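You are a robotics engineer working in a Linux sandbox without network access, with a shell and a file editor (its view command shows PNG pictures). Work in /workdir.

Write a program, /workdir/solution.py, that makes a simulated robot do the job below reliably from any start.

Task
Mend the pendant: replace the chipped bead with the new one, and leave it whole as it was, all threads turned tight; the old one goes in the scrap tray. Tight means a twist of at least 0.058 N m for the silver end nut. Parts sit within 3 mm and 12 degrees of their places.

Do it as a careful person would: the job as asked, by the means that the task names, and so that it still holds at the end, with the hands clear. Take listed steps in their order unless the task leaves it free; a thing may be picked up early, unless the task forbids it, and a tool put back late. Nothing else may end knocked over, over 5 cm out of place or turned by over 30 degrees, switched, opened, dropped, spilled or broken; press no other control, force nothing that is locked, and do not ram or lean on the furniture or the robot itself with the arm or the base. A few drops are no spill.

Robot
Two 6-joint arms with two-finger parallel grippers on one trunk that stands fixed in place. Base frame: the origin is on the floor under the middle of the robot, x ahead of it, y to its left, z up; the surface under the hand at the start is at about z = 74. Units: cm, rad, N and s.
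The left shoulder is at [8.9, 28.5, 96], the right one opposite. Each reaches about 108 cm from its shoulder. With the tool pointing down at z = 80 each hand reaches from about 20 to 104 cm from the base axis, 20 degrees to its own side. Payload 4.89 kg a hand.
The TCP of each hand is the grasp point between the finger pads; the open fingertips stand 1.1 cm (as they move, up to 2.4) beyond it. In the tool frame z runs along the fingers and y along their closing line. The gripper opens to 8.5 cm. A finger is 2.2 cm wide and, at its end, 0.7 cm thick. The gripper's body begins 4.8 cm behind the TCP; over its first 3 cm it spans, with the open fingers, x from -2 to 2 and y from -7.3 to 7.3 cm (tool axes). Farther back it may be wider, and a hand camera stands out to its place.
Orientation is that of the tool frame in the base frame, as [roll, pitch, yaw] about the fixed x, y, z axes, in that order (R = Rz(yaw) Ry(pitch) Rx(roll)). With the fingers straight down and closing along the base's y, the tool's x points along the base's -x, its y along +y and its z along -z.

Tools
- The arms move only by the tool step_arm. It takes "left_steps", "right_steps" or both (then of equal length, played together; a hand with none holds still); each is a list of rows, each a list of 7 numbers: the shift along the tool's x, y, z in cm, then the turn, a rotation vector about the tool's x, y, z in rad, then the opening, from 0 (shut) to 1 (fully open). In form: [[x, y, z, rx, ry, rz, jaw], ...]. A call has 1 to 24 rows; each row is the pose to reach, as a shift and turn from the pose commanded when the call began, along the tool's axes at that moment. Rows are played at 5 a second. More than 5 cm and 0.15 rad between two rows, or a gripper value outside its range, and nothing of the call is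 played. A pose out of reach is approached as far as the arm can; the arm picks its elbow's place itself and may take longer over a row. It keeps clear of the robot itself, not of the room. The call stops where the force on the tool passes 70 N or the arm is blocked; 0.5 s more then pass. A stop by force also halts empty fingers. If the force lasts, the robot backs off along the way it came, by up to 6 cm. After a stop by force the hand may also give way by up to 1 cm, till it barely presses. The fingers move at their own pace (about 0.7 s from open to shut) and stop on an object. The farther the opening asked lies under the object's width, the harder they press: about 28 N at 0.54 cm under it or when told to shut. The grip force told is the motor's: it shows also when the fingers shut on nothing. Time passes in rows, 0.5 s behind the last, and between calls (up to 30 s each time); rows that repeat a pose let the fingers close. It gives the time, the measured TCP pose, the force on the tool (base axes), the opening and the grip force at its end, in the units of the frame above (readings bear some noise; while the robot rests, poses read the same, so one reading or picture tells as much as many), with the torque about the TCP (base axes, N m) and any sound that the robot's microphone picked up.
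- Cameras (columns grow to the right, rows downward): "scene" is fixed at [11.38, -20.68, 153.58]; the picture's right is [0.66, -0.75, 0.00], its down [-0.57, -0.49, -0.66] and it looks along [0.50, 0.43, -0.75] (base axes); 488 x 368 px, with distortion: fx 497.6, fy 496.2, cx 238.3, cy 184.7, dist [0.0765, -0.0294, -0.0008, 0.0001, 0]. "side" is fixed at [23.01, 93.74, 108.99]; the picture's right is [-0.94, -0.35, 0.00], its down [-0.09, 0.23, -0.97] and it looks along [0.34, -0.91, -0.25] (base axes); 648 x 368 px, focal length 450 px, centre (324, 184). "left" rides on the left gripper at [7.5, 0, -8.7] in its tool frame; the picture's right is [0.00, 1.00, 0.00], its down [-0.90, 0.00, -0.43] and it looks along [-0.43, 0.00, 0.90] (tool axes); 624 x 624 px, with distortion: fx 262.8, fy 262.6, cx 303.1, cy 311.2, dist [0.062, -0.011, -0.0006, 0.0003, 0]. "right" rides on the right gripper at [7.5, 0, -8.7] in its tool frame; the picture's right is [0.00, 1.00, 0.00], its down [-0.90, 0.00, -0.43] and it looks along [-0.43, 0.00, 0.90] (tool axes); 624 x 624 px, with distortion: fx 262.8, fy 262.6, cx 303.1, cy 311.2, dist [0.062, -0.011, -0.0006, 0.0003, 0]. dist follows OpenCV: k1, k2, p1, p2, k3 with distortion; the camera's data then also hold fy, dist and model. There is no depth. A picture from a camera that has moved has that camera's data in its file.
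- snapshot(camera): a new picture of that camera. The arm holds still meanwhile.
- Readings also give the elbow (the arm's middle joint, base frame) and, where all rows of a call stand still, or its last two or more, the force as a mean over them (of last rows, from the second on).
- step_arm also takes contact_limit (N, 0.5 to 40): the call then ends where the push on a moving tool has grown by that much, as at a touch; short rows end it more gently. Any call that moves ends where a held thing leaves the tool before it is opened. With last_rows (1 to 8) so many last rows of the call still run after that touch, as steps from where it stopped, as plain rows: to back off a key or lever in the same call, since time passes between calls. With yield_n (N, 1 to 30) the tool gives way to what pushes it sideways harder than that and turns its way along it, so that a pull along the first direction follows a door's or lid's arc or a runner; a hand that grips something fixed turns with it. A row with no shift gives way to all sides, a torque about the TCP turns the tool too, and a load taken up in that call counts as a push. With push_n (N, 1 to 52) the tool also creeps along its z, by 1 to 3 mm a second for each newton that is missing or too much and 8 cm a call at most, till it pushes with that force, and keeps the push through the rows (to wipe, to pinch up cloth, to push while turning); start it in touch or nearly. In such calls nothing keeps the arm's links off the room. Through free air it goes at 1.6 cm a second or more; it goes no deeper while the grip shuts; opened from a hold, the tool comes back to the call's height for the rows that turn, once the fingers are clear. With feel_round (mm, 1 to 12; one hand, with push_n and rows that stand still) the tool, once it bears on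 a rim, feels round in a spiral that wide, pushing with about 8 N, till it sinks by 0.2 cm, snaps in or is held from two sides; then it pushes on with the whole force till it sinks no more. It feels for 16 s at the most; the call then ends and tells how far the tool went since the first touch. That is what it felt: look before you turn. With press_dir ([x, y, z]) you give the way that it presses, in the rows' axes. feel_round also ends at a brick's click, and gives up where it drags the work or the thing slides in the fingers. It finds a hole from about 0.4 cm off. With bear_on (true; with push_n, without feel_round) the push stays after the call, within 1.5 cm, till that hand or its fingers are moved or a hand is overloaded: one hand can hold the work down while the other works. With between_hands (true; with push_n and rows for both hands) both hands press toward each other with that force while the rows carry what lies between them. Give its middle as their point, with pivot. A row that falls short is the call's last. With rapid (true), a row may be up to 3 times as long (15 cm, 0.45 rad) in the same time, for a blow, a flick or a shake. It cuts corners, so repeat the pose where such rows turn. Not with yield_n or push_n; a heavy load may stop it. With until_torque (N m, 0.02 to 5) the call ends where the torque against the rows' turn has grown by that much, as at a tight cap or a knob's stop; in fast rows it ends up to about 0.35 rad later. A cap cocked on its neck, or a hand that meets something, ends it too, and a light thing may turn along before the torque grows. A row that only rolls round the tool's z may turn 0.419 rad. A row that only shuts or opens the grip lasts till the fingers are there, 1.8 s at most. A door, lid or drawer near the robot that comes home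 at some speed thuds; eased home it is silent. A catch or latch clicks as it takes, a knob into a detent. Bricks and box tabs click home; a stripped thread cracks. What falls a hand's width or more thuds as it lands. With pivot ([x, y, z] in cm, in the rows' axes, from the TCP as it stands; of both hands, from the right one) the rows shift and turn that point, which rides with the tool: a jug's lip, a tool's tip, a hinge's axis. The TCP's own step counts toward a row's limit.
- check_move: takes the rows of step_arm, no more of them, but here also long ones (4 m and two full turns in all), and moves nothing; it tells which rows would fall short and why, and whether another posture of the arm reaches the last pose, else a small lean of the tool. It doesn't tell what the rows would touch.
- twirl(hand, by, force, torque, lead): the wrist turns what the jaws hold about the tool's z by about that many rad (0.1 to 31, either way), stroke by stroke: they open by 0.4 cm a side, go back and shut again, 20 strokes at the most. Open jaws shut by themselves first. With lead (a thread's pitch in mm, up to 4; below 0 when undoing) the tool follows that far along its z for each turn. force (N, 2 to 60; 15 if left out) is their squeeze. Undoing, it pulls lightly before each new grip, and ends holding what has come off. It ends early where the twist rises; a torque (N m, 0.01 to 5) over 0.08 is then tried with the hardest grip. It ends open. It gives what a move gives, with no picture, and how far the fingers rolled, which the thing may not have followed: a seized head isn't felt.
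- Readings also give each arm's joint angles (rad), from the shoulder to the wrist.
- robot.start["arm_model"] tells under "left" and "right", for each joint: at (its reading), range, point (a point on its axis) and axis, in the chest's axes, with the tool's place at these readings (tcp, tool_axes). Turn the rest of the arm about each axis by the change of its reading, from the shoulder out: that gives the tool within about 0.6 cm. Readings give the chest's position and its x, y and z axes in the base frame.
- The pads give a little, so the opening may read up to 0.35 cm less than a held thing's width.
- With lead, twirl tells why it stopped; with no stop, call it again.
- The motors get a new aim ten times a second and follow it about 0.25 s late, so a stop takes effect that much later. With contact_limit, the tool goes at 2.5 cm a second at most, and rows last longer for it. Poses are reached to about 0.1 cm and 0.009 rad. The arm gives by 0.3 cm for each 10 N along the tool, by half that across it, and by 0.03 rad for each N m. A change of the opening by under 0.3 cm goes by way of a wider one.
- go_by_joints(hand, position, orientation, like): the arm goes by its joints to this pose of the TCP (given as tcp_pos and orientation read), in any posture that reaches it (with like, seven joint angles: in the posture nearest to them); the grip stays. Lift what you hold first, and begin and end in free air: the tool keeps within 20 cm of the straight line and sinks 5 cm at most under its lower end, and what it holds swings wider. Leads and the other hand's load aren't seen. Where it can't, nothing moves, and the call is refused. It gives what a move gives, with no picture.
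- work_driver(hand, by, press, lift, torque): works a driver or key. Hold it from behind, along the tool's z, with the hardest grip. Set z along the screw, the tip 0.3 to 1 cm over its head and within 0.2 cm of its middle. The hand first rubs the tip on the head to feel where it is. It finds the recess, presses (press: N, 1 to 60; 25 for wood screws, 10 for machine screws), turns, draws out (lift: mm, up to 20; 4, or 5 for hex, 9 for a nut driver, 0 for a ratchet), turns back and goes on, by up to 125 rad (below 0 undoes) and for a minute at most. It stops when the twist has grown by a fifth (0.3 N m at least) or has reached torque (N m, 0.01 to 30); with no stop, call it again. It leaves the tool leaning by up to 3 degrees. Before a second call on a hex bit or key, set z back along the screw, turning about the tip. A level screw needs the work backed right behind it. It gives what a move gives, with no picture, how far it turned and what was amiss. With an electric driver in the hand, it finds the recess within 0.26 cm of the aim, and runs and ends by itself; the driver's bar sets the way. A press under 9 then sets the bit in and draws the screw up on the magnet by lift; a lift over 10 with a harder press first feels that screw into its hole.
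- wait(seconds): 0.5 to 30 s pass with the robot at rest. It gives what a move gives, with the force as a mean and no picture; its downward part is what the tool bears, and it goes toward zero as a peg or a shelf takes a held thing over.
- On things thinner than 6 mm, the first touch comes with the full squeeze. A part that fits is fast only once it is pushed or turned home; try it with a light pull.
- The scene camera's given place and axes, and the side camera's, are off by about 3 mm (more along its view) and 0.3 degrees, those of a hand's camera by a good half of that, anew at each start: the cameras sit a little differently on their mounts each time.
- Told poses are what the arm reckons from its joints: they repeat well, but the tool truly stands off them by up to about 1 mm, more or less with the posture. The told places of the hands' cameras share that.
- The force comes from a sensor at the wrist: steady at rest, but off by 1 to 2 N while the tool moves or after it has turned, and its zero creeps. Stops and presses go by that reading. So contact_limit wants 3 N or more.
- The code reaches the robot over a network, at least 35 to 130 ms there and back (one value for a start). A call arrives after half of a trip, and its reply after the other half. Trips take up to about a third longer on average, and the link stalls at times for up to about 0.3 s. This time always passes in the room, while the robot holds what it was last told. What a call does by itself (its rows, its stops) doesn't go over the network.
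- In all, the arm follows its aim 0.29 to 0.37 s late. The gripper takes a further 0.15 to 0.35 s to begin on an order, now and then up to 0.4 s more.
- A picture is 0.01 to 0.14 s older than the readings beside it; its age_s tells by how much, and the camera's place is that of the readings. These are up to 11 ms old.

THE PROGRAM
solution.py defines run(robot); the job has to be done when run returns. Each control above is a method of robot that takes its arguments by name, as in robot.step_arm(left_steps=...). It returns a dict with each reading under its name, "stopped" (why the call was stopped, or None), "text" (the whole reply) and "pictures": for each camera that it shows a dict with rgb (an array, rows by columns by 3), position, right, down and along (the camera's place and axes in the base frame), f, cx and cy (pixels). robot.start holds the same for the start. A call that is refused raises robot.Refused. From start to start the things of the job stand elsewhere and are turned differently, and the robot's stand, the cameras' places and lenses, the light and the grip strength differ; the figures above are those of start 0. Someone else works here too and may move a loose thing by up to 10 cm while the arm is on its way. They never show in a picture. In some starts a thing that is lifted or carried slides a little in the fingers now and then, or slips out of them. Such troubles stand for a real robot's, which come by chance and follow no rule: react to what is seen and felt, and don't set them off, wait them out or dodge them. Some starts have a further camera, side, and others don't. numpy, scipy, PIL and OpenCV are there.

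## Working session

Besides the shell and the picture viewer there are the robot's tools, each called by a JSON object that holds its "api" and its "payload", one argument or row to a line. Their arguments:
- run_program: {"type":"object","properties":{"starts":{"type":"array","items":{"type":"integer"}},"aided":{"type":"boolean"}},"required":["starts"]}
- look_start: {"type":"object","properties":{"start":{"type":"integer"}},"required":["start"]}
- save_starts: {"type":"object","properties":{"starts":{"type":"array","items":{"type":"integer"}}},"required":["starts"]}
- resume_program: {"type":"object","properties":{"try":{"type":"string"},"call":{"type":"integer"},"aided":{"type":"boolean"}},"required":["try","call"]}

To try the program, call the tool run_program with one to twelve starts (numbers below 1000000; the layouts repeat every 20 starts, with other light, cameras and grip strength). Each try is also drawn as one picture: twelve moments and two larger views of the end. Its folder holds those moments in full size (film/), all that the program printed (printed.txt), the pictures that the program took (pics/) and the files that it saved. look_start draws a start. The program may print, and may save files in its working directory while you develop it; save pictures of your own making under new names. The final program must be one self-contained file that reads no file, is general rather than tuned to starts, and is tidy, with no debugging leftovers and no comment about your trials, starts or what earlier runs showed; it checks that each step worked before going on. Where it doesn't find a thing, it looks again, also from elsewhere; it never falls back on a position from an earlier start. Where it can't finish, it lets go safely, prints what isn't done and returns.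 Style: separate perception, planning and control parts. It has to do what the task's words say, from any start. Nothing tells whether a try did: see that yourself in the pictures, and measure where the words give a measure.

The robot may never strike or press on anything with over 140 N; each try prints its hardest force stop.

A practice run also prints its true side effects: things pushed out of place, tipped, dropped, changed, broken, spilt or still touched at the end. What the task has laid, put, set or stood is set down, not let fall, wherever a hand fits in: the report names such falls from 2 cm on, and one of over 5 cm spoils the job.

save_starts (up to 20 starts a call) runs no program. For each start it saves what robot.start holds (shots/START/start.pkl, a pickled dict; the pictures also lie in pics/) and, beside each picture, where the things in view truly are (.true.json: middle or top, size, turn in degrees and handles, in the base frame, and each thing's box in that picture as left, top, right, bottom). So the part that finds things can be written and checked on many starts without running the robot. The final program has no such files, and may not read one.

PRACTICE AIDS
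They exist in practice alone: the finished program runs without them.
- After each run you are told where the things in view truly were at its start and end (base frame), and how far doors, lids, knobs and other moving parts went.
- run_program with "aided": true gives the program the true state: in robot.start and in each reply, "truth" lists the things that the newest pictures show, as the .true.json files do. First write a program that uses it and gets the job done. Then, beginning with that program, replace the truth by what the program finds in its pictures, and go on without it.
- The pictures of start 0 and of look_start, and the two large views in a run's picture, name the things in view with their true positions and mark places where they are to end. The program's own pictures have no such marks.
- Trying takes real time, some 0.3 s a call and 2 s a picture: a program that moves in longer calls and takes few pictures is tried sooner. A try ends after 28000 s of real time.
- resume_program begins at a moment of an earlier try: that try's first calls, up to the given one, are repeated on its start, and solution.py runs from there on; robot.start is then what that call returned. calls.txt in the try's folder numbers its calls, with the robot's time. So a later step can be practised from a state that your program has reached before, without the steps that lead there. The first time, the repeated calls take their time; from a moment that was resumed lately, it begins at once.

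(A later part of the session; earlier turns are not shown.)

```bash
cd /workdir && wc -l dev/main.py && sed -n 1,420p dev/main.py
```

```text
1140 dev/main.py
"""Mend the bar pendant: swap its chipped bead for the new one and tighten the end nut.

The left hand does the work and looks with its own camera. Units: cm, rad, N, base frame.
"""

from dataclasses import dataclass
from itertools import product
from typing import NamedTuple

import cv2
import numpy as np
from scipy import ndimage
from scipy.spatial.transform import Rotation

# ======================================================================================
# Geometry of the work and of the hand
# ======================================================================================

UP = np.array([0.0, 0.0, 1.0])
TABLE = 74.0
SEATS = {"red": 4.54, "orange": 5.84, "green": 7.14, "blue": 8.44, "purple": 9.74, "silver": 11.24}
ROD_HEIGHT, PENDANT_HEIGHT = 11.1, 12.1
STAND_RADIUS, STAND_HEIGHT = 2.9, 3.7
TRAY_HALF, TRAY_FLOOR, TRAY_RIM = np.array([5.0, 3.75]), 0.4, 2.2
BOARD_HEIGHT = 1.2
SUPPORTS = np.array([0.0, TRAY_FLOOR, BOARD_HEIGHT, 1.7, STAND_HEIGHT])
LEAFLET_SLOPE = 2.7
WORK_RADIUS = 45.0
PITCH, THREAD_ANGLE = 0.05, 38.0
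TIGHT_TORQUES = (0.1, 0.1, 0.085, 0.075)  # the lower ones are for fingers too weak for the first

FULL_GAP, WORK_GAP, STROKE_GAP = 8.5, 3.0, 2.4
TIP, PAD = 2.4, 1.1
GRIP_HEIGHT = TIP + 0.12
WRIST_SWING, YAW_LIMIT = 2.8, 1.95
TRAVEL, HIGH = TABLE + 15.5, TABLE + 30.0
TIP_LEAN, ROUND_LOOK = 0.6, 1.4


def bead_profile(radius=0.89, half_height=0.65, corner=0.29):
    """(radius, height) points of a bead's convex section."""
    turn = np.linspace(0, np.pi / 2, 7)
    top = np.c_[radius - corner + corner * np.cos(turn), half_height - corner + corner * np.sin(turn)]
    return np.r_[top, top * [1, -1]]


def nut_profile(radius=0.74, half_height=0.83, shoulder=0.07, dome_radius=0.73):
    """(radius, height) points of the domed end nut's section, from the middle of its base to its top."""
    turn = np.linspace(0, np.pi / 2, 12)
    dome = np.c_[dome_radius * np.cos(turn), shoulder + (half_height - shoulder) * np.sin(turn)]
    return np.r_[[[0, -half_height], [radius, -half_height], [radius, shoulder - 0.05]], dome]


BEAD, NUT = bead_profile(), nut_profile()


class Pose(NamedTuple):
    """The middle of a part and the direction of its bore (toward the dome, for the nut)."""
    centre: np.ndarray
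    axis: np.ndarray = UP


class Grip(NamedTuple):
    """How the hand stands on a part; offset is the part's place across the pads."""
    yaw: float = 0.0
    lean: float = 0.0
    offset: float = 0.0


@dataclass(eq=False)
class Part:
    name: str
    colour: str
    profile: np.ndarray
    chipped: bool = False
    on_rod: bool = True
    pose: Pose = None

    @property
    def seat(self):
        """Height of the TCP when it holds the part in its place on the rod."""
        return TABLE + SEATS[self.colour] - self.rest(UP) + GRIP_HEIGHT

    def rest(self, axis):
        """Height of the middle above what the part stands or lies on."""
        return self.profile[:, int(abs(axis[2]) > 0.5)].max()


def at(point, height):
    return np.array([point[0], point[1], height])


def unit(vectors):
    return vectors / np.maximum(np.linalg.norm(vectors, axis=-1, keepdims=True), 1e-9)


def apart(points, point):
    """Horizontal distance."""
    return np.linalg.norm((points - point)[..., :2], axis=-1)


def wrap(angle):
    return (angle + np.pi) % (2 * np.pi) - np.pi


def level(heading):
    return np.array([np.cos(heading), np.sin(heading), 0.0])


def lattice(reach, step):
    """A level square of points round the origin, indexed by x, then y."""
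    ticks = np.arange(-reach, reach + step / 2, step)
    x, y = np.meshgrid(ticks, ticks, indexing="ij")
    return np.stack([x, y, np.zeros_like(x)], -1)


def tool_axes(yaw, lean=0.0):
    """Fingers down with the camera toward the robot, leaned to the camera's side, then yawed."""
    return Rotation.from_euler("yz", [np.pi - lean, yaw]).as_matrix()


# ======================================================================================
# Perception
# ======================================================================================

CELL = 0.25
MAT_TINT = np.array([-0.17, -0.21])
HUES = {  # hue and its tolerance in degrees, least saturation
    "red": (-16, 24, 0.22),
    "orange": (-64, 21, 0.25),
    "green": (-146, 25, 0.38),
    "blue": (110, 22, 0.25),
    "purple": (66, 20, 0.2),
}
LEAST_MATCH = {"blue": 0.2, "purple": 0.2, "silver": 0.6}


class View:
    """One picture with its camera; mount is the camera's offset from its told place."""

    def __init__(self, picture, mount):
        self.axes = np.array([picture[key] for key in ("right", "down", "along")], float)
        self.eye = np.array(picture["position"], float) + mount @ self.axes[:2]
        self.focal = np.array([picture["f"], picture.get("fy", picture["f"])])
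        self.middle = np.array([picture["cx"], picture["cy"]])
        self.distortion = picture.get("dist", np.zeros(5))
        rgb = cv2.GaussianBlur(picture["rgb"].astype(np.float32), (0, 0), 0.7)
        self.tone = np.sqrt(rgb + 4)
        self.masks = self.colour_masks(rgb)

    @staticmethod
    def colour_masks(rgb):
        """Sorts the pixels by colour, with the green mat as the reference for the colour cast."""
        logs = np.log(rgb + 8)
        tint = logs[..., ::2] - logs[..., 1:2]
        greenish = (tint.sum(-1) < -0.15) & (tint[..., 0] < 0.03) & (rgb[..., 1] > 60)
        tint = tint - np.median(tint[greenish], axis=0) + MAT_TINT
        light = logs[..., 1] - np.median(logs[greenish, 1])
        hue, saturation = np.arctan2(tint[..., 1], tint[..., 0]), np.linalg.norm(tint, axis=-1)
        masks = {name: (abs(wrap(hue - np.radians(middle))) < np.radians(spread)) & (saturation > least)
                 for name, (middle, spread, least) in HUES.items()}
        masks["mat"] = (np.linalg.norm(tint - MAT_TINT, axis=-1) < 0.08) & (light > -0.7)
        masks["silver"] = np.clip(1.1 - saturation / 0.27, 0, 1) * (light > -0.9)
        masks["chipped"] = np.maximum(masks["blue"], masks["silver"] > 0.45)
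        return {name: cv2.blur(mask.astype(np.float32), (3, 3)) for name, mask in masks.items()}

    def project(self, points):
        local = (points - self.eye) @ self.axes.T
        x, y = np.moveaxis(np.clip(local[..., :2] / np.maximum(local[..., 2:], 1e-3), -1.5, 1.5), -1, 0)
        k1, k2, p1, p2, k3 = self.distortion
        r2 = x * x + y * y
        radial = 1 + r2 * (k1 + r2 * (k2 + r2 * k3))
        bent = np.stack([x * radial + 2 * p1 * x * y + p2 * (r2 + 2 * x * x),
                         y * radial + 2 * p2 * x * y + p1 * (r2 + 2 * y * y)], -1)
        return bent * self.focal + self.middle

    def sample(self, image, points):
        pixels = self.project(points).astype(np.float32).reshape(-1, 2)
        values = cv2.remap(image, np.resize(pixels, (len(pixels) // 256 + 1, 256, 2)), None, cv2.INTER_LINEAR)
        channels = image.shape[2:]
        return values.reshape(-1, *channels)[:len(pixels)].reshape(points.shape[:-1] + channels)

    def shows(self, colour, points):
        """How surely, from 0 to 1, the picture has that colour at these points of the room."""
        return self.sample(self.masks[colour], points)

    def contrast(self, points, across):
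        """Strength, from 0 to 1, of the edge between the two sides of each point."""
        step = self.sample(self.tone, points + across) - self.sample(self.tone, points - across)
        step = np.linalg.norm(step, axis=-1)
        return step / (step + 1.5)

    def outline(self, profile, pose):
        """Points on the silhouette of a turned part, and a step of one pixel outward at each."""
        centre = pose.centre[..., None, :]
        distance = np.linalg.norm(centre - self.eye, axis=-1, keepdims=True)
        ray = (centre - self.eye) / distance
        side = unit(np.cross(self.axes[1], ray))
        turn = np.linspace(0, 2 * np.pi, 40, endpoint=False)[:, None]
        outward = np.cos(turn) * side + np.sin(turn) * np.cross(ray, side)
        normal = outward - profile[:, 0].max() / distance * ray
        along = normal @ pose.axis[:, None]
        radial = normal - along * pose.axis
        reach = np.linalg.norm(radial, axis=-1, keepdims=True) * profile[:, 0] + along * profile[:, 1]
        corner = profile[reach.argmax(-1)]
        points = centre + corner[..., :1] * unit(radial) + corner[..., 1:] * pose.axis
        return points, outward * distance / self.focal[0]


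def bead_shows(view, feet, colour):
    """How surely a bead of that colour is in its seat, for a pendant standing on each of feet."""
    centres = feet + (SEATS[colour] + 0.15) * UP
    front = unit((view.eye - centres) * [1, 1, 0])
    flanks = (centres + 0.8 * front + side * np.cross(UP, front) for side in (-0.4, 0.4))
    return np.mean([view.shows(colour, flank) for flank in flanks], axis=0)


def find_pendant(views):
    """The point of the table under the stack of coloured beads, or None."""
    feet = lattice(45, CELL).reshape(-1, 3) + [55, 10, TABLE]
    votes = [np.mean([bead_shows(view, feet, colour) for colour in ("red", "orange", "green", "purple")], 0)
             for view in views]
    score = np.sort(votes, axis=0)[-2:].mean(0)
    if score.max() < 0.6:
        return None
    return feet[(score > 0.9 * score.max()) & (apart(feet, feet[score.argmax()]) < 1.5)].mean(0)


def fit_pendant(view, foot):
    """Where one close picture puts the foot of the whole pendant."""
    seats = np.outer([SEATS[colour] for colour in ("red", "orange", "green", "purple")], UP)
    for reach, step, width in ((1.2, 0.05, 1.5), (0.06, 0.01, 1.0)):
        beads, bead_steps = view.outline(BEAD, Pose(foot + seats))
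        nut, nut_steps = view.outline(NUT, Pose(foot + SEATS["silver"] * UP))
        seen = unit(bead_steps)[..., 2] < 0.03
        shifts = lattice(reach, step).reshape(-1, 1, 3)
        score = view.contrast(np.r_[beads[seen], nut] + shifts, width * np.r_[bead_steps[seen], nut_steps])
        foot = foot + shifts[score.mean(-1).argmax(), 0]
    return foot


def calibrate(views, foot):
    """From pictures at several yaws: the pendant's foot, the camera's offset and the misfit."""
    terms, errors = [], []
    for view in views:
        seen = fit_pendant(view, foot)
        ray = unit(seen + SEATS["blue"] * UP - view.eye)
        across = np.eye(3) - np.outer(ray, ray)
        terms.append(np.c_[across[:, :2], -across @ view.axes[:2].T])
        errors.append(across @ (seen - foot))
    terms, errors = np.vstack(terms), np.concatenate(errors)
    solution = np.linalg.lstsq(terms, errors, rcond=None)[0]
    return foot + at(solution, 0), solution[2:], np.linalg.norm(terms @ solution - errors)


def stack_shows(view, foot):
    """How surely the beads that stay on the rod are in their seats."""
    return np.mean([bead_shows(view, foot, colour) for colour in ("red", "orange", "green")])


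def is_threaded(view, foot, bead):
    """Whether that bead is the top one on the rod."""
    top = foot + (SEATS[bead.colour] + bead.rest(UP)) * UP
    return view.shows(bead.colour, top + lattice(0.5, 0.1)).mean() > 0.25


def bead_match(view, bead, pose, shifts, width):
    """How well a bead's outline lies on the edge of its colour, for each shift of the pose."""
    colour = "chipped" if bead.chipped else bead.colour
    points, steps = view.outline(BEAD, pose)
    points = points + shifts
    agrees = view.shows(colour, points - 3 * steps) - view.shows(colour, points + 3 * steps)
    return (view.contrast(points, width * steps) * np.maximum(agrees, 0.2)).mean(-1)


def nut_surface(pose):
    """Small patches of the nut's surface: their middles, normals and areas."""
    along = np.r_[0, np.linalg.norm(np.diff(NUT, axis=0), axis=1).cumsum()]
    section = np.stack([np.interp(np.linspace(0, along[-1], 21), along, column) for column in NUT.T], -1)
    middle, tangent = (section[1:] + section[:-1]) / 2, np.diff(section, axis=0)
    turns = np.linspace(0, 2 * np.pi, 24, endpoint=False)
    spokes = Rotation.from_rotvec(np.outer(turns, pose.axis)).apply(unit(np.cross(pose.axis, [1, 0, 1])))[:, None]
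    points = pose.centre + middle[:, :1] * spokes + middle[:, 1:] * pose.axis
    normals = unit(tangent[:, 1:] * spokes - tangent[:, :1] * pose.axis)
    areas = np.tile(middle[:, 0] * turns[1] * np.linalg.norm(tangent, axis=1), len(turns))
    return points.reshape(-1, 3), normals.reshape(-1, 3), areas


def nut_match(view, pose, shifts):
    """Correlation of the picture with a polished nut, which is grey only where it mirrors what is above."""
    points, normals, areas = nut_surface(pose)
    rays = unit(points - view.eye)
    facing = -(rays * normals).sum(-1)
    seen = facing > 0
    mirrored = (rays[:, 2] + 2 * facing * normals[:, 2])[seen]
    rim, steps = view.outline(NUT, pose)
    surround = np.r_[rim + 0.1 * unit(steps), rim + 0.35 * unit(steps)]
    weights = np.r_[(areas * facing)[seen], np.full(len(surround), 0.04)]
    weights /= weights.sum()
    expected = np.r_[(1 + mirrored) / 2, np.zeros(len(surround))]
    expected -= expected @ weights
    grey = view.shows("silver", np.r_[points[seen], surround] + shifts)
    grey = grey - (grey @ weights)[:, None]
    likeness = grey @ (weights * expected) / np.sqrt((grey ** 2 @ weights + 0.02) * (expected ** 2 @ weights))
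    inside = rim[::3] - 0.2 * unit(steps[::3]) + shifts
    return likeness - (view.shows("blue", inside) + view.shows("purple", inside)).mean(-1)


def nut_lift(views, earlier, foot):
    """How much higher the end nut sits on the rod than in earlier pictures from the same places."""
    points, normals, _ = nut_surface(Pose(foot + SEATS["silver"] * UP))
    shifts = np.array([lattice(0.3, 0.05) + lift * UP for lift in np.arange(-0.3, 0.8, 0.04)]).reshape(-1, 1, 3)
    misfit = 0.0
    for view, before in zip(views, earlier):
        seen = points[(normals * unit(view.eye - points)).sum(-1) > 0]
        change = view.sample(view.tone, seen + shifts) - before.sample(before.tone, seen)
        misfit = misfit + change.std(1).mean(-1)
    return shifts[misfit.argmin(), 0, 2]


def slide_to_fit(views, part, pose, shifts, width=1.0):
    """The best score among the shifted poses, and that pose."""
    shifts = np.reshape(shifts, (-1, 1, 3))
    score = np.mean([nut_match(view, pose, shifts) if part.profile is NUT
                     else bead_match(view, part, pose, shifts, width) for view in views], axis=0)
    return score.max(), Pose(pose.centre + shifts[score.argmax(), 0], pose.axis)


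def fit_part(views, part, guess):
    """The standing or lying pose near guess that fits the pictures best, with its score first."""
    def merit(fit):
        score, pose = fit
        on_mat = pose.centre[2] - part.rest(pose.axis) < TABLE + 0.1
        return score + 0.03 * on_mat + 0.05 * pose.axis[2] * (part.profile is BEAD)

    def ranked(poses, shifts, width):
        return sorted((slide_to_fit(views, part, pose, shifts, width) for pose in poses), key=merit, reverse=True)

    headings = np.arange(0, 2 * np.pi if part.profile is NUT else np.pi, np.pi / 6)
    axes = [UP] + [level(heading) for heading in headings]
    supports = TABLE + SUPPORTS[abs(TABLE + SUPPORTS + 0.75 - guess[2]) < 1.3]
    poses = [Pose(at(guess, support + part.rest(axis)), axis) for support, axis in product(supports, axes)]
    rough = ranked(poses, lattice(1.0, 0.1), 1.5)[:6]
    turns = [Rotation.from_rotvec(angle * UP) for angle in np.linspace(-0.26, 0.26, 5)]
    poses = [Pose(pose.centre, turn.apply(pose.axis)) for (_, pose), turn in product(rough, turns)]
    return ranked(poses, lattice(0.1, 0.025), 1.0)[0]


def colour_share(view, part, pose):
    """How much of the part's silhouette has its colour."""
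    rim, _ = view.outline(part.profile, pose)
    inside = pose.centre + np.sqrt(np.linspace(0.05, 0.75, 8))[:, None, None] * (rim - pose.centre)
    return view.shows(part.colour, inside).mean()


def recognise(views, part, guess):
    """The part's pose if it is near guess, or None; the new bead must be mostly blue."""
    score, pose = fit_part(views, part, guess)
    share = max(colour_share(view, part, pose) for view in views)
    least_share = 0.55 if part.colour == "blue" and not part.chipped else 0.25
    return pose if score > LEAST_MATCH[part.colour] and share > least_share else None


def offset_in_hand(view, part, tcp, axes):
    """How far across the pads the held part seems to be from their middle."""
    points, steps = view.outline(part.profile, Pose(tcp + (GRIP_HEIGHT - part.rest(UP)) * axes[:, 2]))
    clear = abs(unit(steps) @ axes[:, 1]) < 0.8
    shifts = (lattice(0.8, 0.02) * [1, 0.15, 0]).reshape(-1, 1, 3)
    score, offsets = view.contrast(points[clear] + shifts @ axes.T, steps[clear]).mean(-1), shifts[:, 0, 0]
    return offsets[np.argmax(score - 0.2 * abs(offsets))]


def behind_pendant(view, foot, points):
    """Which points the pendant hides, or may hide, in this picture."""
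    cover = np.zeros(view.tone.shape[:2], np.float32)
    ends = foot + np.outer([SEATS["red"], SEATS["silver"]], UP)
    width = 2.5 * view.focal[0] / ((ends[1] - view.eye) @ view.axes[2])
    cv2.line(cover, *map(tuple, view.project(ends).round().astype(int).tolist()), 1.0, int(np.clip(width, 1, 99)))
    return view.sample(cover, points) > 0


def spot_part(views, earlier, part, foot):
    """Places where the overview pictures suggest the part, the likeliest first.

    A bead is told by its colour; the nut by being grey where the earlier pictures differ.
    """
    cells = foot + lattice(WORK_RADIUS, CELL)
    heights = np.array([0.8, 1.8, STAND_HEIGHT + 0.8])
    layers = []
    for height in heights:
        points, votes = cells + height * UP, []
        for view, before in zip(views, earlier):
            sign = view.shows(part.colour, points) * ~behind_pendant(view, foot, points)
            if part.colour not in HUES:
                change = view.sample(view.tone, points) - before.sample(before.tone, points)
                sign = sign * (np.linalg.norm(change, axis=-1) > 1.0)
            votes.append(np.sqrt(ndimage.gaussian_filter(sign, 0.45 / CELL)))
        reach = STAND_RADIUS + 0.5 if height > STAND_HEIGHT else WORK_RADIUS
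        layers.append(np.mean(votes, axis=0) * (apart(cells, foot) < reach))
    score, layer = np.max(layers, axis=0), np.argmax(layers, axis=0)
    peaks = (score == ndimage.maximum_filter(score, 9)) & (score > 0.2)
    return (cells[peaks] + np.outer(heights[layer[peaks]], UP))[np.argsort(-score[peaks])]


class Tray(NamedTuple):
    centre: np.ndarray
    axes: np.ndarray

    def inset(self, points):
        """How far inside the tray's outer edge the points are."""
        return (TRAY_HALF - abs((points - self.centre) @ self.axes)).min(-1)

    def holds(self, bead, view):
        cells = self.centre + lattice(6.0, 0.1) + bead.rest(UP) * UP
        return view.shows(bead.colour, cells[self.inset(cells) > 0.3]).sum() * 0.1 ** 2 > 0.4


def find_tray(view, foot):
    """The red scrap tray, if the picture shows all four of its sides."""
    cells = foot + lattice(WORK_RADIUS, CELL) + TRAY_RIM * UP
```

```bash
cd /workdir && sed -n 420,800p dev/main.py
```

```text
    cells = foot + lattice(WORK_RADIUS, CELL) + TRAY_RIM * UP
    red = (view.shows("red", cells) > 0.5) & ~behind_pendant(view, foot, cells)
    labels, count = ndimage.label(ndimage.binary_opening(red, np.ones((2, 2))))
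    if not count:
        return None
    largest = labels == 1 + np.bincount(labels.ravel())[1:].argmax()
    centre, size, angle = cv2.minAreaRect(cells[largest, :2].astype(np.float32))
    if abs(np.sort(size)[::-1] - 2 * TRAY_HALF).max() > 1.3:
        return None
    heading = np.radians(angle) + (np.pi / 2 if size[1] > size[0] else 0)
    return Tray(at(centre, TABLE + TRAY_FLOOR), np.c_[level(heading), level(heading + np.pi / 2)])


class Bench:
    """A map of the table round the pendant: where the mat is bare and how high the rest stands."""

    def __init__(self, views, foot, tray=None):
        self.foot, self.tray = foot, tray
        self.cells = foot + lattice(WORK_RADIUS + 10, CELL)
        mat = np.max([view.shows("mat", self.cells) for view in views], axis=0)
        patches, _ = ndimage.label(~ndimage.binary_opening(mat > 0.5, np.ones((3, 3))))
        self.bare = (patches == 0) | (np.bincount(patches.ravel())[patches] * CELL ** 2 < 7)
        for view in views:
            self.tray = find_tray(view, foot) or self.tray
        warm = np.mean([view.shows(colour, self.cells + UP) for view in views for colour in ("red", "orange")], 0)
        warm = ndimage.grey_opening(warm > 0.2, size=12)
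        other = ~self.bare & ~warm & (apart(self.cells, foot) > 4.5) & (self.cells[..., 0] > foot[0])
        self.tall = ndimage.grey_opening(other, size=14)

    def is_screened(self, point):
        """Whether a point is on or behind something tall, such as the leaflet with its printed beads."""
        row, column = np.round((point - self.cells[0, 0])[:2] / CELL).astype(int)
        return self.tall[:row, column].any()

    def heights(self, loose, without=None):
        """Height over the table of each cell, with the loose parts' places and without one place."""
        heights = np.where(self.bare, 0.0, BOARD_HEIGHT)
        if without is not None:
            heights[apart(self.cells, without) < 1.4] = 0.0
        if self.tray:
            inset = self.tray.inset(self.cells)
            heights = np.select([inset > 0.4, inset > 0], [TRAY_FLOOR, TRAY_RIM], heights)
        for centre in loose:
            heights[apart(self.cells, centre) < 1.0] = centre[2] + 0.9 - TABLE
        heights += self.tall * np.minimum(LEAFLET_SLOPE * CELL * self.tall.cumsum(0), HIGH - TABLE - 5)
        heights[apart(self.cells, self.foot) < STAND_RADIUS] = STAND_HEIGHT
        return heights


# ======================================================================================
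# Planning
# ======================================================================================

HAND_BOXES = np.array([  # low and high corner in tool axes: fingers, knuckles, linkage, body, wrist, camera
    [[-PAD, -2.3, -1.5], [PAD, 2.3, TIP]],
    [[-1.5, -4.2, -3.0], [1.5, 4.2, -0.8]],
    [[-2.0, -6.5, -8.0], [2.0, 6.5, -2.5]],
    [[-4.2, -5.0, -12.0], [4.2, 5.0, -7.5]],
    [[-6.5, -6.5, -30.0], [6.5, 6.5, -11.0]],
    [[3.0, -2.8, -14.0], [11.5, 2.8, -7.5]],
])
ENOUGH_ROOM = 1.2


class Planner:
    """Chooses hand poses that keep clear of what the map holds; reaches tells which the arm can take."""

    def __init__(self, bench, reaches, loose, without=None):
        self.bench, self.reaches = bench, reaches
        self.heights = bench.heights(loose, without)
        tops = bench.cells + self.heights[..., None] * UP
        low, tall = (self.heights > 0) & ~bench.tall, bench.tall[::3, ::3]
        pendant = [bench.foot + 0.9 * level(turn) + height * UP
                   for turn in np.arange(0, 6.2, 0.52) for height in np.linspace(STAND_HEIGHT, PENDANT_HEIGHT, 15)]
        self.obstacles = np.r_[tops[low], tops[::3, ::3][tall], pendant]

    def near(self, point, floor, reach=25.0):
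        """The obstacles round a point that stand higher than floor."""
        obstacles = self.obstacles[self.obstacles[:, 2] > floor + 0.2]
        return obstacles[apart(obstacles, point) < reach]

    @staticmethod
    def room(obstacles, tcp, yaw, lean=0.0):
        """Distance from the hand to the obstacles, up to ENOUGH_ROOM; negative where they overlap."""
        local = ((obstacles - tcp) @ tool_axes(yaw, lean))[:, None]
        return np.maximum(HAND_BOXES[:, 0] - local, local - HAND_BOXES[:, 1]).max(-1).min(initial=ENOUGH_ROOM)

    def lowest_pass(self, start, goal, yaws, lowest):
        """The lowest height from lowest on at which the hand can go from start to goal as it turns."""
        obstacles = self.near((start + goal) / 2, lowest - TIP - 1.5, 15 + apart(start, goal) / 2)
        way = list(zip(np.linspace(start, goal, 16), np.linspace(*yaws, 16)))
        for height in np.arange(lowest, HIGH, 1.5):
            if all(self.room(obstacles, at(point, height), yaw) > 0.9 for point, yaw in way):
                return height
        return HIGH

    def best_grip(self, part, pose, grips, blocked=()):
        """The reachable grip with the most room, the plainest of those that have enough, or None."""
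        obstacles = self.near(pose.centre, pose.centre[2] - part.rest(pose.axis), 18)

        def merit(grip):
            room = self.room(obstacles, grip_place(part, pose, grip), grip.yaw, grip.lean)
            awkwardness = 0.15 * abs(grip.yaw) + 2.0 * abs(grip.lean) + 0.8 * abs(grip.offset)
            failures = sum(abs(grip.yaw - tried.yaw) < 0.5 and grip.lean == tried.lean for tried in blocked)
            return room + min(room, 0.3) - awkwardness - 2.0 * failures

        ranked = sorted(grips, key=merit, reverse=True)
        return next((grip for grip in ranked if self.reaches(grip_place(part, pose, grip), *grip[:2])), None)

    def pick_grip(self, part, pose, blocked):
        """Any yaw suits a standing part; a lying one is taken across its bore."""
        if pose.axis[2] > 0.5:
            yaws = np.linspace(-1.8, 1.8, 19)
        else:
            yaws = wrap(np.arctan2(pose.axis[1], pose.axis[0]) + np.arange(2) * np.pi)
            yaws = yaws[abs(yaws) < YAW_LIMIT]
        grips = [Grip(*grip) for grip in product(yaws, (0, -0.2, 0.2, -0.4, 0.4), (0, -0.5, 0.5))]
        return self.best_grip(part, pose, grips, blocked)

    def can_tip(self, centre, yaw, swing=TIP_LEAN):
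        """Whether the hand can swing over a part on the mat, from one lean to the other."""
        obstacles = self.near(centre, TABLE)
        way = [(centre - 1.8 * tool_axes(yaw, lean)[:, 2], yaw, lean) for lean in np.linspace(-swing, swing, 5)]
        return (abs(yaw) < YAW_LIMIT and centre[2] < TABLE + 1.0
                and all(self.room(obstacles, *hand) > 0.6 for hand in way)
                and all(self.reaches(*hand) for hand in way[::2]))

    def tipping_grip(self, pose):
        """A grip on a lying part that has the wrist over the end that is to go up, or None."""
        heading = np.arctan2(pose.axis[1], pose.axis[0])
        grips = (Grip(wrap(heading + np.pi), TIP_LEAN, 0.55), Grip(heading, -TIP_LEAN, -0.55))
        return next((grip for grip in grips if self.can_tip(pose.centre, grip.yaw)), None)

    def free_spots(self):
        """Places on the bare mat with room round them, the handiest first."""
        cells = self.bench.cells[::6, ::6].reshape(-1, 3)
        space = ndimage.distance_transform_edt(self.heights == 0)[::6, ::6].ravel() * CELL
        cost = apart(cells, self.bench.foot + [-9.5, 2, 0]) + 6 * np.maximum(5 - space, 0)
        return (cells[index] for index in np.argsort(cost)[:200]
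                if space[index] > 2.5 and self.reaches(cells[index] + GRIP_HEIGHT * UP, 0.0, 0.1))

    def tipping_spots(self):
        """Free places where a part that lies across the robot's front can be stood up."""
        return (spot for spot in self.free_spots()
                if all(self.can_tip(spot + 0.8 * UP, yaw, TIP_LEAN + 0.08) for yaw in (1.4, -1.4)))


def grip_place(part, pose, grip):
    """Where the TCP holds a resting part, with the fingertips just clear of what is under it."""
    sine, cosine = np.sin(grip.lean), np.cos(grip.lean)
    overlap = (part.rest(pose.axis) - (GRIP_HEIGHT - TIP) - PAD * abs(sine) + grip.offset * sine) / cosine
    return pose.centre - tool_axes(grip.yaw, grip.lean) @ [grip.offset, 0, TIP - overlap]


# ======================================================================================
# Control
# ======================================================================================

TOUCH = 4.0
ROD_SEARCH = ((0, 0), (0.15, 0), (-0.15, 0), (0.08, 0.13), (-0.08, 0.13), (0.08, -0.13), (-0.08, -0.13),
              (0.3, 0), (-0.3, 0))


class Slipped(Exception):
    """The part is no longer in the fingers."""


class Stuck(Exception):
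    """The job cannot go on."""


class Arm:
    """Moves one hand along straight lines and keeps track of its commanded pose."""

    def __init__(self, robot, side):
        self.robot, self.side, self.reply = robot, side, robot.start
        self.place, self.axes = self.measured()
        self.gap = min(self.read("opening"), FULL_GAP)
        self.holding = False

    def read(self, name):
        return self.reply[f"{self.side}_{name}"]

    def measured(self):
        turn = Rotation.from_euler("xyz", self.read("orientation"))
        return np.array(self.read("tcp_pos"), float), turn.as_matrix()

    @property
    def wrist(self):
        return self.read("joint angles")[-1]

    @property
    def yaw(self):
        return self.wrist + wrap(np.arctan2(-self.axes[0, 1], self.axes[1, 1]) - self.wrist)

    @property
    def lean(self):
        return np.arcsin(-self.axes[2, 0])

    def step_to(self, place, axes):
        return np.r_[(place - self.place) @ self.axes, Rotation.from_matrix(self.axes.T @ axes).as_rotvec()]

    def advance(self, step):
        self.place = self.place + self.axes @ step[:3]
        self.axes = self.axes @ Rotation.from_rotvec(step[3:]).as_matrix()

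    def reaches(self, place, yaw, lean=0.0):
        row = [*map(float, self.step_to(place, tool_axes(yaw, lean))), self.gap / FULL_GAP]
        return "every row is in reach" in self.robot.check_move(**{f"{self.side}_steps": [row]})["text"]

    def play(self, steps, **limits):
        """Plays rows of steps in tool axes; returns why they were stopped, if they were."""
        rows = [[*map(float, step), self.gap / FULL_GAP] for step in steps]
        self.reply = self.robot.step_arm(**{f"{self.side}_steps": rows}, **limits)
        stop = self.reply["stopped"]
        if stop:
            self.place, self.axes = self.measured()
        else:
            # Drawing the reckoned pose toward the readings averages out the error that a stop leaves.
            self.advance(steps[-1])
            self.advance(0.3 * self.step_to(*self.measured()))
        if self.holding and ("left the tool" in str(stop) or not self.feels_part()):
            self.reply = self.robot.wait(seconds=1.5)
            self.holding = self.feels_part()
            if not self.holding:
                raise Slipped
        return stop

    def feels_part(self):
        return 1.1 < self.read("opening") < 2.4 and self.read("finger_force") > 3

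    def move(self, place=None, yaw=None, lean=None, pace=3.0, **limits):
        """Goes straight to a pose, pace cm a row; returns whether a touch ended the move early."""
        goal = np.r_[self.place if place is None else place,
                     self.yaw if yaw is None else yaw, self.lean if lean is None else lean]
        for _ in range(10):
            start = np.r_[self.place, self.yaw, self.lean]
            way = goal - start
            count = int(max(np.linalg.norm(way[:3]) / pace, np.linalg.norm(way[3:]) / 0.12)) + 1
            poses = np.linspace(start, goal, count + 1)[1:25]
            stop = self.play([self.step_to(pose[:3], tool_axes(*pose[3:])) for pose in poses], **limits)
            if not stop and count == len(poses):
                if np.linalg.norm(self.measured()[0] - goal[:3]) > 1.0:
                    break
                return False
            if stop and "left the tool" not in stop:
                if not limits:
                    break
                return True
        self.place, self.axes = self.measured()
        raise Stuck("the arm did not get to where it was sent")

    def feel(self, place, pace=0.15):
        """Creeps toward a place until it touches something; returns whether it did."""
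        return self.move(place, pace=pace, contact_limit=TOUCH)

    def open(self, gap=WORK_GAP):
        self.gap, self.holding = gap, False
        self.play(np.zeros((1, 6)))

    def close(self, gap=0.0):
        """Squeezes a part, the more lightly the wider the gap asked for."""
        self.gap = gap
        self.play(np.zeros((1, 6)))
        self.holding = True
        self.play(np.zeros((1, 6)))

    def roll_to(self, wrist, pivot=np.zeros(3)):
        """Rolls the hand about pivot till its last joint reads wrist; a held nut is followed along its thread."""
        angle = self.wrist - wrist
        stroke = [0, 0, self.holding * PITCH * angle / (2 * np.pi), 0, 0, angle]
        steps = np.linspace(np.zeros(6), stroke, int(abs(angle) / 0.41) + 2)[1:]
        steps[:, :3] += pivot - Rotation.from_rotvec(steps[:, 3:]).apply(pivot)
        self.play(steps)

    def twirl(self, angle, **limits):
        """Turns the nut in short strokes with a hard grip; returns the robot's report."""
        self.reply = self.robot.twirl(hand=self.side, by=angle, lead=float(np.sign(angle)) * 10 * PITCH, **limits)
        self.place, self.axes = self.measured()
        self.gap, self.holding = STROKE_GAP, False
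        return self.reply["text"]


class Mender:
    """Does the job step by step and checks each step."""

    def __init__(self, robot):
        self.robot = robot
        self.arm = Arm(robot, "left")
        self.mount = np.zeros(2)
        self.foot = self.bench = None
        self.lookouts, self.first_views, self.rod_views = [], [], []
        self.scrapped = False
        self.nut = Part("end nut", "silver", NUT)
        self.purple = Part("purple bead", "purple", BEAD)
        self.chipped = Part("chipped bead", "blue", BEAD, chipped=True)
        self.new = Part("new bead", "blue", BEAD, on_rod=False)
        self.steps = [
            ("find the pendant, the tray and the new bead", self.get_bearings),
            ("take off the end nut", lambda: self.persist(self.park, self.nut)),
            ("take off the purple bead", lambda: self.persist(self.park, self.purple)),
            ("put the chipped bead in the scrap tray", lambda: self.persist(self.scrap, self.chipped)),
            ("thread the new bead", lambda: self.persist(self.thread, self.new)),
            ("thread the purple bead", lambda: self.persist(self.thread, self.purple)),
            ("screw the end nut on tight", lambda: self.persist(self.screw_on, self.nut)),
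            ("see that the chipped bead is still in the tray", lambda: self.persist(self.scrap, self.chipped)),
        ]

    def persist(self, action, part):
        """Repeats an action on a part until it reports success, also after the part has slipped."""
        for _ in range(20):
            try:
                if action(part):
                    return
            except Slipped:
                print(f"The {part.name} is not in the fingers; looking for it.")
                self.after_slip(part)
        raise Stuck(f"too many attempts with the {part.name}")

    # ---- getting about -----------------------------------------------------------------

    def loose_places(self, but=None):
        parts = (self.nut, self.purple, self.chipped, self.new)
        return [part.pose.centre for part in parts if part is not but and part.pose]

    def planner(self, part=None, place=None):
        return Planner(self.bench, self.arm.reaches, self.loose_places(but=part), place)

    def rise(self, height=TRAVEL):
        if self.arm.place[2] < height - 0.2:
            self.arm.move(at(self.arm.place, height), pace=1.5 if self.arm.holding else 3.0)

    def go_over(self, point, yaw=0.0, lean=0.0):
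        """Goes up and then across, over everything on the way."""
        arm = self.arm
        height = self.planner().lowest_pass(arm.place, point, (arm.yaw, yaw), TRAVEL)
        self.rise(height)
        arm.move(at(point, max(height, arm.place[2] - 0.2)), yaw, lean, pace=1.5 if arm.holding else 4.0)

    def lower(self, place):
        """Comes down to a place, watching for a touch wherever things may stand."""
        if self.arm.place[2] > max(place[2], TRAVEL) + 1:
            self.arm.move(at(place, self.planner().lowest_pass(place, place, [self.arm.yaw] * 2, TRAVEL)))
        return self.arm.move(place, pace=0.5, contact_limit=TOUCH + 2)

    # ---- looking -----------------------------------------------------------------------

    def look(self):
        return View(self.robot.snapshot(camera="left")["pictures"]["left"], self.mount)

    def look_from(self, place, lean):
        self.rise(HIGH)
        if not self.arm.holding:
            self.arm.gap = FULL_GAP
        self.arm.move(at(place, HIGH), 0.0, lean, pace=2.0 if self.arm.holding else 4.5)
        self.arm.move(place)
        return self.look()

    def look_at_rod(self):
        self.go_over(self.foot)
        self.arm.move(at(self.foot, TRAVEL + 2))
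        return self.look()

    def add_lookout(self, place, lean):
        self.lookouts.append((place, lean))
        self.first_views.append(self.look_from(place, lean))

    def get_bearings(self):
        idle = Arm(self.robot, "right")
        idle.move(at(idle.place, HIGH + 8))
        idle.move([40, -48, HIGH + 8], pace=4.5)
        for x, y in ((33, 22), (33, 2), (33, 42), (36, -16), (45, 25), (45, 0)):
            self.add_lookout(np.array([x, y, HIGH - 8 if x < 40 else HIGH]), 0.5)
            self.foot = find_pendant(self.first_views) if len(self.first_views) > 1 else None
            if self.foot is not None:
                break
        else:
            raise Stuck("the pendant is nowhere to be seen")
        for side in (18, -8):
            self.add_lookout(at(self.foot + [4, side, 0], HIGH), -0.12)
        self.bench = Bench(self.first_views, self.foot)
```

```bash
cd /workdir && sed -n 800,1200p dev/main.py
```

```text
        self.bench = Bench(self.first_views, self.foot)
        self.aim_camera()
        self.new.pose = self.locate(self.new, self.likely_places(self.new, self.first_views))[0]

    def look_round_rod(self):
        """Three pictures of the pendant, from its left, its front and its right."""
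        self.go_over(self.foot, -ROUND_LOOK)
        self.arm.gap = WORK_GAP
        views = []
        for yaw in (-ROUND_LOOK, 0.0, ROUND_LOOK):
            self.arm.move(at(self.foot, TRAVEL), yaw)
            views.append(self.look())
        return views

    def aim_camera(self):
        """Measures the pendant's place and the camera's offset together."""
        for _ in range(3):
            self.rod_views = self.look_round_rod()
            self.foot, mount, misfit = calibrate(self.rod_views, self.foot)
            if misfit < 0.15:
                self.mount = mount
                for view in self.first_views + self.rod_views:
                    view.eye += mount @ view.axes[:2]
                return
        raise Stuck("the pictures of the pendant do not agree")

    def survey(self):
        """Takes the overview pictures anew and redraws the map."""
        views = [self.look_from(*lookout) for lookout in self.lookouts]
        tray = self.bench.tray
        self.bench = Bench(views, self.foot, tray)
        if self.scrapped and self.chipped.pose:
            self.chipped.pose = Pose(self.chipped.pose.centre + self.bench.tray.centre - tray.centre)
        return views

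    def likely_places(self, part, views):
        """Where to look for a part, away from the others; for the chipped bead, the less blue places first."""
        others = self.loose_places(but=part)
        places = [place for place in spot_part(views, self.first_views, part, self.foot)
                  if not self.bench.is_screened(place) and all(apart(place, other) > 1.3 for other in others)]
        return places[:3][::-1] if part.chipped else places[:5]

    def examine(self, part, guess):
        """Looks closely from two sides; returns the part's pose and the pictures, or None."""
        places = (guess + [shift, 0, 5.8] for shift in (0, 2, 4, 6))
        place = next((place for place in places if self.arm.reaches(place, 0.0)), None)
        if place is None:
            return None
        self.go_over(place, -1.0)
        self.arm.gap = WORK_GAP
        self.lower(at(place, self.planner().lowest_pass(place, place, (-1.0, 1.0), place[2])))
        views = [self.look()]
        self.arm.move(yaw=1.0)
        views.append(self.look())
        pose = recognise(views, part, guess)
        return pose and (pose, views)

    def locate(self, part, guesses):
        """Finds a loose part at one of the guesses, or else wherever new overviews suggest it."""
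        for attempt in range(3):
            for guess in self.likely_places(part, self.survey()) if attempt else guesses:
                found = self.examine(part, guess)
                if found:
                    return found
        raise Stuck(f"the {part.name} is nowhere to be seen")

    def after_slip(self, part):
        """Finds out whether a lost part is on the rod: a bead by sight, the nut by pinching for it."""
        arm, part.pose = self.arm, None
        arm.open()
        view = self.look_at_rod()
        if part is self.nut:
            arm.feel(at(self.foot, part.seat + 0.3), 0.3)
            arm.open(0.9)
            part.on_rod = arm.read("opening") > 1.2
            arm.open()
        else:
            part.on_rod = is_threaded(view, self.foot, part)

    # ---- taking and putting ------------------------------------------------------------

    def fetch(self, part, upright=True):
        """Takes the part, if upright with its bore along the fingers; returns that bore and the grip."""
        if part.on_rod:
            self.take_off(part)
            return UP, Grip()
        blocked = []
        for _ in range(10):
            part.pose, views = self.locate(part, [part.pose.centre] if part.pose else [])
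            planner = self.planner(part, part.pose.centre)
            to_tip = upright and part.pose.axis[2] < 0.5
            tipping = to_tip and not blocked and planner.tipping_grip(part.pose)
            grip = tipping or planner.pick_grip(part, part.pose, blocked)
            if not grip or not self.approach(part, grip, views):
                continue
            if not self.grasp(part, grip):
                blocked.append(grip)
            elif tipping:
                self.stand_up(part, grip)
            elif upright and (to_tip or grip.lean or grip.offset):
                self.put_aside(part, part.pose.axis, grip)
                blocked = []
            else:
                return part.pose.axis, grip
        raise Stuck(f"the {part.name} cannot be picked up")

    def approach(self, part, grip, views):
        """Goes close over a loose part and measures it anew; returns whether it is still there."""
        arm = self.arm
        hover = grip_place(part, part.pose, grip) - 4.0 * tool_axes(grip.yaw, grip.lean)[:, 2]
        if grip.lean or abs(grip.yaw) > 1.0:
            self.go_over(hover, grip.yaw, grip.lean)
        else:
            arm.move(at(hover, arm.place[2]), grip.yaw)
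        self.lower(hover)
        view = self.look()
        _, part.pose = slide_to_fit([view, *views], part, part.pose, lattice(0.2, 0.02))
        return slide_to_fit([view], part, part.pose, lattice(0.1, 0.02))[0] > 0.9 * LEAST_MATCH[part.colour]

    def grasp(self, part, grip):
        """Goes down round the part and grips it; returns False if something bars the way."""
        arm, place = self.arm, grip_place(part, part.pose, grip)
        if arm.feel(place - 2.8 * arm.axes[:, 2], 0.5) or arm.feel(place, 0.3):
            arm.move(arm.place + 0.15 * UP)
            if arm.place[2] > place[2] + 0.9:
                return False
        arm.close()
        return True

    def put_down(self, part, spot, axis=UP, grip=Grip()):
        """Sets the held part on a surface by feel and lets go."""
        arm = self.arm
        pose = Pose(spot + part.rest(axis) * UP, axis)
        place = grip_place(part, pose, grip)
        self.go_over(place, grip.yaw, grip.lean)
        if not self.lower(place + 0.8 * UP):
            arm.feel(place - 0.7 * UP)
        if arm.place[2] > place[2] + 1.2:
            return False
        self.release()
        part.pose = pose
        return True

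    def release(self):
        self.arm.open()
        self.arm.move(self.arm.place - 4.0 * self.arm.axes[:, 2], pace=1.5)

    def stand_up(self, part, grip):
        """Lifts a part that was gripped lying, leans the hand the other way and sets it down."""
        arm = self.arm
        held = (part.pose.centre - arm.place) @ arm.axes
        lifted = part.pose.centre + 1.3 * UP
        for lean in np.linspace(grip.lean, -grip.lean, 3):
            arm.move(lifted - tool_axes(grip.yaw, lean) @ held, lean=lean, pace=0.5)
        arm.feel(arm.place - 1.5 * UP)
        arm.move(arm.place + 0.1 * UP)
        self.release()

    def park(self, part):
        """Leaves a part of the pendant on the table, out of the way."""
        if not part.on_rod:
            part.pose, _ = self.locate(part, [])
            if self.bench.tray and self.bench.tray.inset(part.pose.centre) < 0:
                return True
        self.put_aside(part, *self.fetch(part, upright=False))
        return True

    def put_aside(self, part, axis=UP, grip=Grip()):
        """Puts the held part where a fresh picture shows bare mat; a lying one where it can be stood up."""
        lying = axis[2] < 0.5
        grip = grip._replace(yaw=np.copysign(lying * np.pi / 2, grip.yaw))
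        taken = self.loose_places(but=part)
        for _ in range(6):
            planner = Planner(self.bench, self.arm.reaches, taken)
            spot = next(planner.tipping_spots() if lying else planner.free_spots(), None)
            if spot is None:
                break
            self.go_over(spot)
            bare = self.look().shows("mat", spot + lattice(2.5, CELL)).mean() > 0.95
            if bare and self.put_down(part, spot, axis, grip):
                return
            taken.append(spot + UP)
        raise Stuck(f"there is no free place for the {part.name}")

    def look_at_tray(self):
        """Goes over the tray, following it if it has been moved; returns it and the picture."""
        for yaw in (0.0, 0.0, 0.9, -0.9, None, 0.0, 1.8, -1.8):
            if yaw is None:
                self.survey()
                continue
            expected = self.bench.tray.centre if self.bench.tray else self.foot
            self.go_over(expected, yaw)
            view = self.look()
            tray = find_tray(view, self.foot)
            self.bench.tray = tray or self.bench.tray
            if tray and apart(tray.centre, expected) < 2:
                return tray, view
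        raise Stuck("the scrap tray is nowhere to be seen")

    def is_in_tray(self, bead):
        tray, view = self.look_at_tray()
        self.scrapped = tray.holds(bead, view)
        return self.scrapped

    def scrap(self, bead):
        if self.scrapped and self.is_in_tray(bead):
            return True
        try:
            axis, grip = self.fetch(bead, upright=False)
        except Stuck:
            if self.is_in_tray(bead):
                print(f"The {bead.name} fell into the scrap tray and stays there.")
                return True
            raise
        tray, _ = self.look_at_tray()
        target = Pose(tray.centre + bead.rest(axis) * UP, axis)
        grips = [grip._replace(yaw=yaw) for yaw in np.linspace(-1.8, 1.8, 19)]
        grip = self.planner(bead).best_grip(bead, target, grips) or grip
        if self.put_down(bead, tray.centre, axis, grip):
            return self.is_in_tray(bead)
        self.put_aside(bead, axis, grip)
        return False

    # ---- work on the rod ---------------------------------------------------------------

    def take_off(self, part):
        arm = self.arm
        self.go_over(self.foot)
        arm.gap = WORK_GAP
        self.lower(at(self.foot, part.seat))
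        if part is self.nut:
            self.unscrew()
        else:
            arm.close()
        part.on_rod = False
        arm.move(at(self.foot, TRAVEL), pace=0.8)

    def stroke(self, direction, turned, gap=0.0):
        """One full swing of the wrist on a nut that is so many rad from tight; direction 1 tightens."""
        arm = self.arm
        arm.open(STROKE_GAP)
        arm.roll_to(direction * WRIST_SWING)
        arm.move(at(self.foot, self.nut.seat + PITCH * min(turned, THREAD_ANGLE) / (2 * np.pi)), lean=0.0)
        arm.close(gap)
        arm.roll_to(-direction * WRIST_SWING)

    def unscrew(self):
        """Undoes the nut until a small lift brings it up without the pendant."""
        arm = self.arm
        arm.twirl(-1.5, force=60)
        for turned in np.arange(1.5, 2 * THREAD_ANGLE, 2 * WRIST_SWING):
            self.stroke(-1, turned)
            if turned + 2 * WRIST_SWING > THREAD_ANGLE + 2:
                down = arm.place
                arm.move(down + 0.9 * UP, pace=0.3)
                if stack_shows(self.look(), self.foot) > 0.6:
                    return
                arm.feel(down)
        raise Stuck("the end nut does not come off")

    def bring_to_rod(self, part):
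        """Fetches a part; returns the point over which the TCP seems to have it on the rod's line."""
        self.fetch(part)
        view = self.look_at_rod()
        if stack_shows(view, self.foot) < 0.2:
            raise Stuck("the pendant is not upright in its stand")
        offset = offset_in_hand(view, part, *self.arm.measured())
        # A slide along the fingers looks the same as one across them, so only half is trusted.
        return self.foot - np.clip(0.5 * offset, -0.2, 0.2) * self.arm.axes[:, 0]

    def feel_onto_rod(self, part, aim, slack):
        """Dabs round aim till the part sinks to within slack of its seat; else puts it aside for a new grip."""
        arm = self.arm
        tip = TABLE + ROD_HEIGHT + GRIP_HEIGHT
        arm.move(at(aim, tip + 1.2), lean=0.0, pace=0.5)
        for shift in ROD_SEARCH:
            line = aim + at(shift, 0)
            arm.move(at(line, arm.place[2]))
            arm.feel(at(line, part.seat - 0.4), 0.12)
            if arm.place[2] < part.seat + slack:
                return True
            arm.move(at(line, max(tip, arm.place[2]) + 0.6), pace=0.5)
        self.put_aside(part)
        return False

    def thread(self, bead):
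        if not bead.on_rod and self.feel_onto_rod(bead, self.bring_to_rod(bead), slack=1.0):
            self.arm.open()
            bead.pose, bead.on_rod = None, is_threaded(self.look_at_rod(), self.foot, bead)
        return bead.on_rod

    def screw_on(self, nut):
        """Starts the nut, runs it down with a light grip and tightens it to the torque."""
        arm = self.arm
        if not nut.on_rod:
            aim = self.bring_to_rod(nut)
            arm.roll_to(WRIST_SWING)
            aim = self.foot + Rotation.from_rotvec(arm.yaw * UP).apply(aim - self.foot)
            if not self.feel_onto_rod(nut, aim, slack=0.43):
                return False
            nut.pose, nut.on_rod = None, True
            arm.roll_to(-WRIST_SWING, at(self.foot - arm.place, 0) @ arm.axes)
        for turned in np.arange(THREAD_ANGLE - 2 * WRIST_SWING, 2 * WRIST_SWING, -2 * WRIST_SWING):
            self.stroke(1, turned, gap=0.9)
        for torque in TIGHT_TORQUES:
            arm.open(STROKE_GAP)
            arm.move(at(self.foot, nut.seat), 0.0, 0.0)
            if "rose to the torque" in arm.twirl(8.0, force=50, torque=torque):
                arm.open()
                if nut_lift(self.look_round_rod(), self.rod_views, self.foot) < 0.2:
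                    return True
                break
        arm.open()
        self.park(nut)
        return False

    def withdraw(self):
        """Sets down whatever is still in the hand and takes the hand clear."""
        arm = self.arm
        if arm.holding and not (apart(arm.place, self.foot) < 1 and arm.place[2] < TRAVEL - 2):
            spot = next(self.planner().free_spots(), at(arm.place, TABLE))
            self.go_over(spot)
            self.lower(spot + TIP * UP)
        arm.open()
        self.rise(HIGH)


def run(robot):
    mender = Mender(robot)
    for index, (_, step) in enumerate(mender.steps):
        try:
            step()
        except (Stuck, robot.Refused) as trouble:
            print(f"Stopped: {trouble}. Not done: {'; '.join(name for name, _ in mender.steps[index:])}.")
            break
    else:
        print("The pendant is mended and the chipped bead is in the scrap tray.")
    try:
        mender.withdraw()
    except (Stuck, Slipped, robot.Refused):
        print("The hand could not be taken clear.")
```

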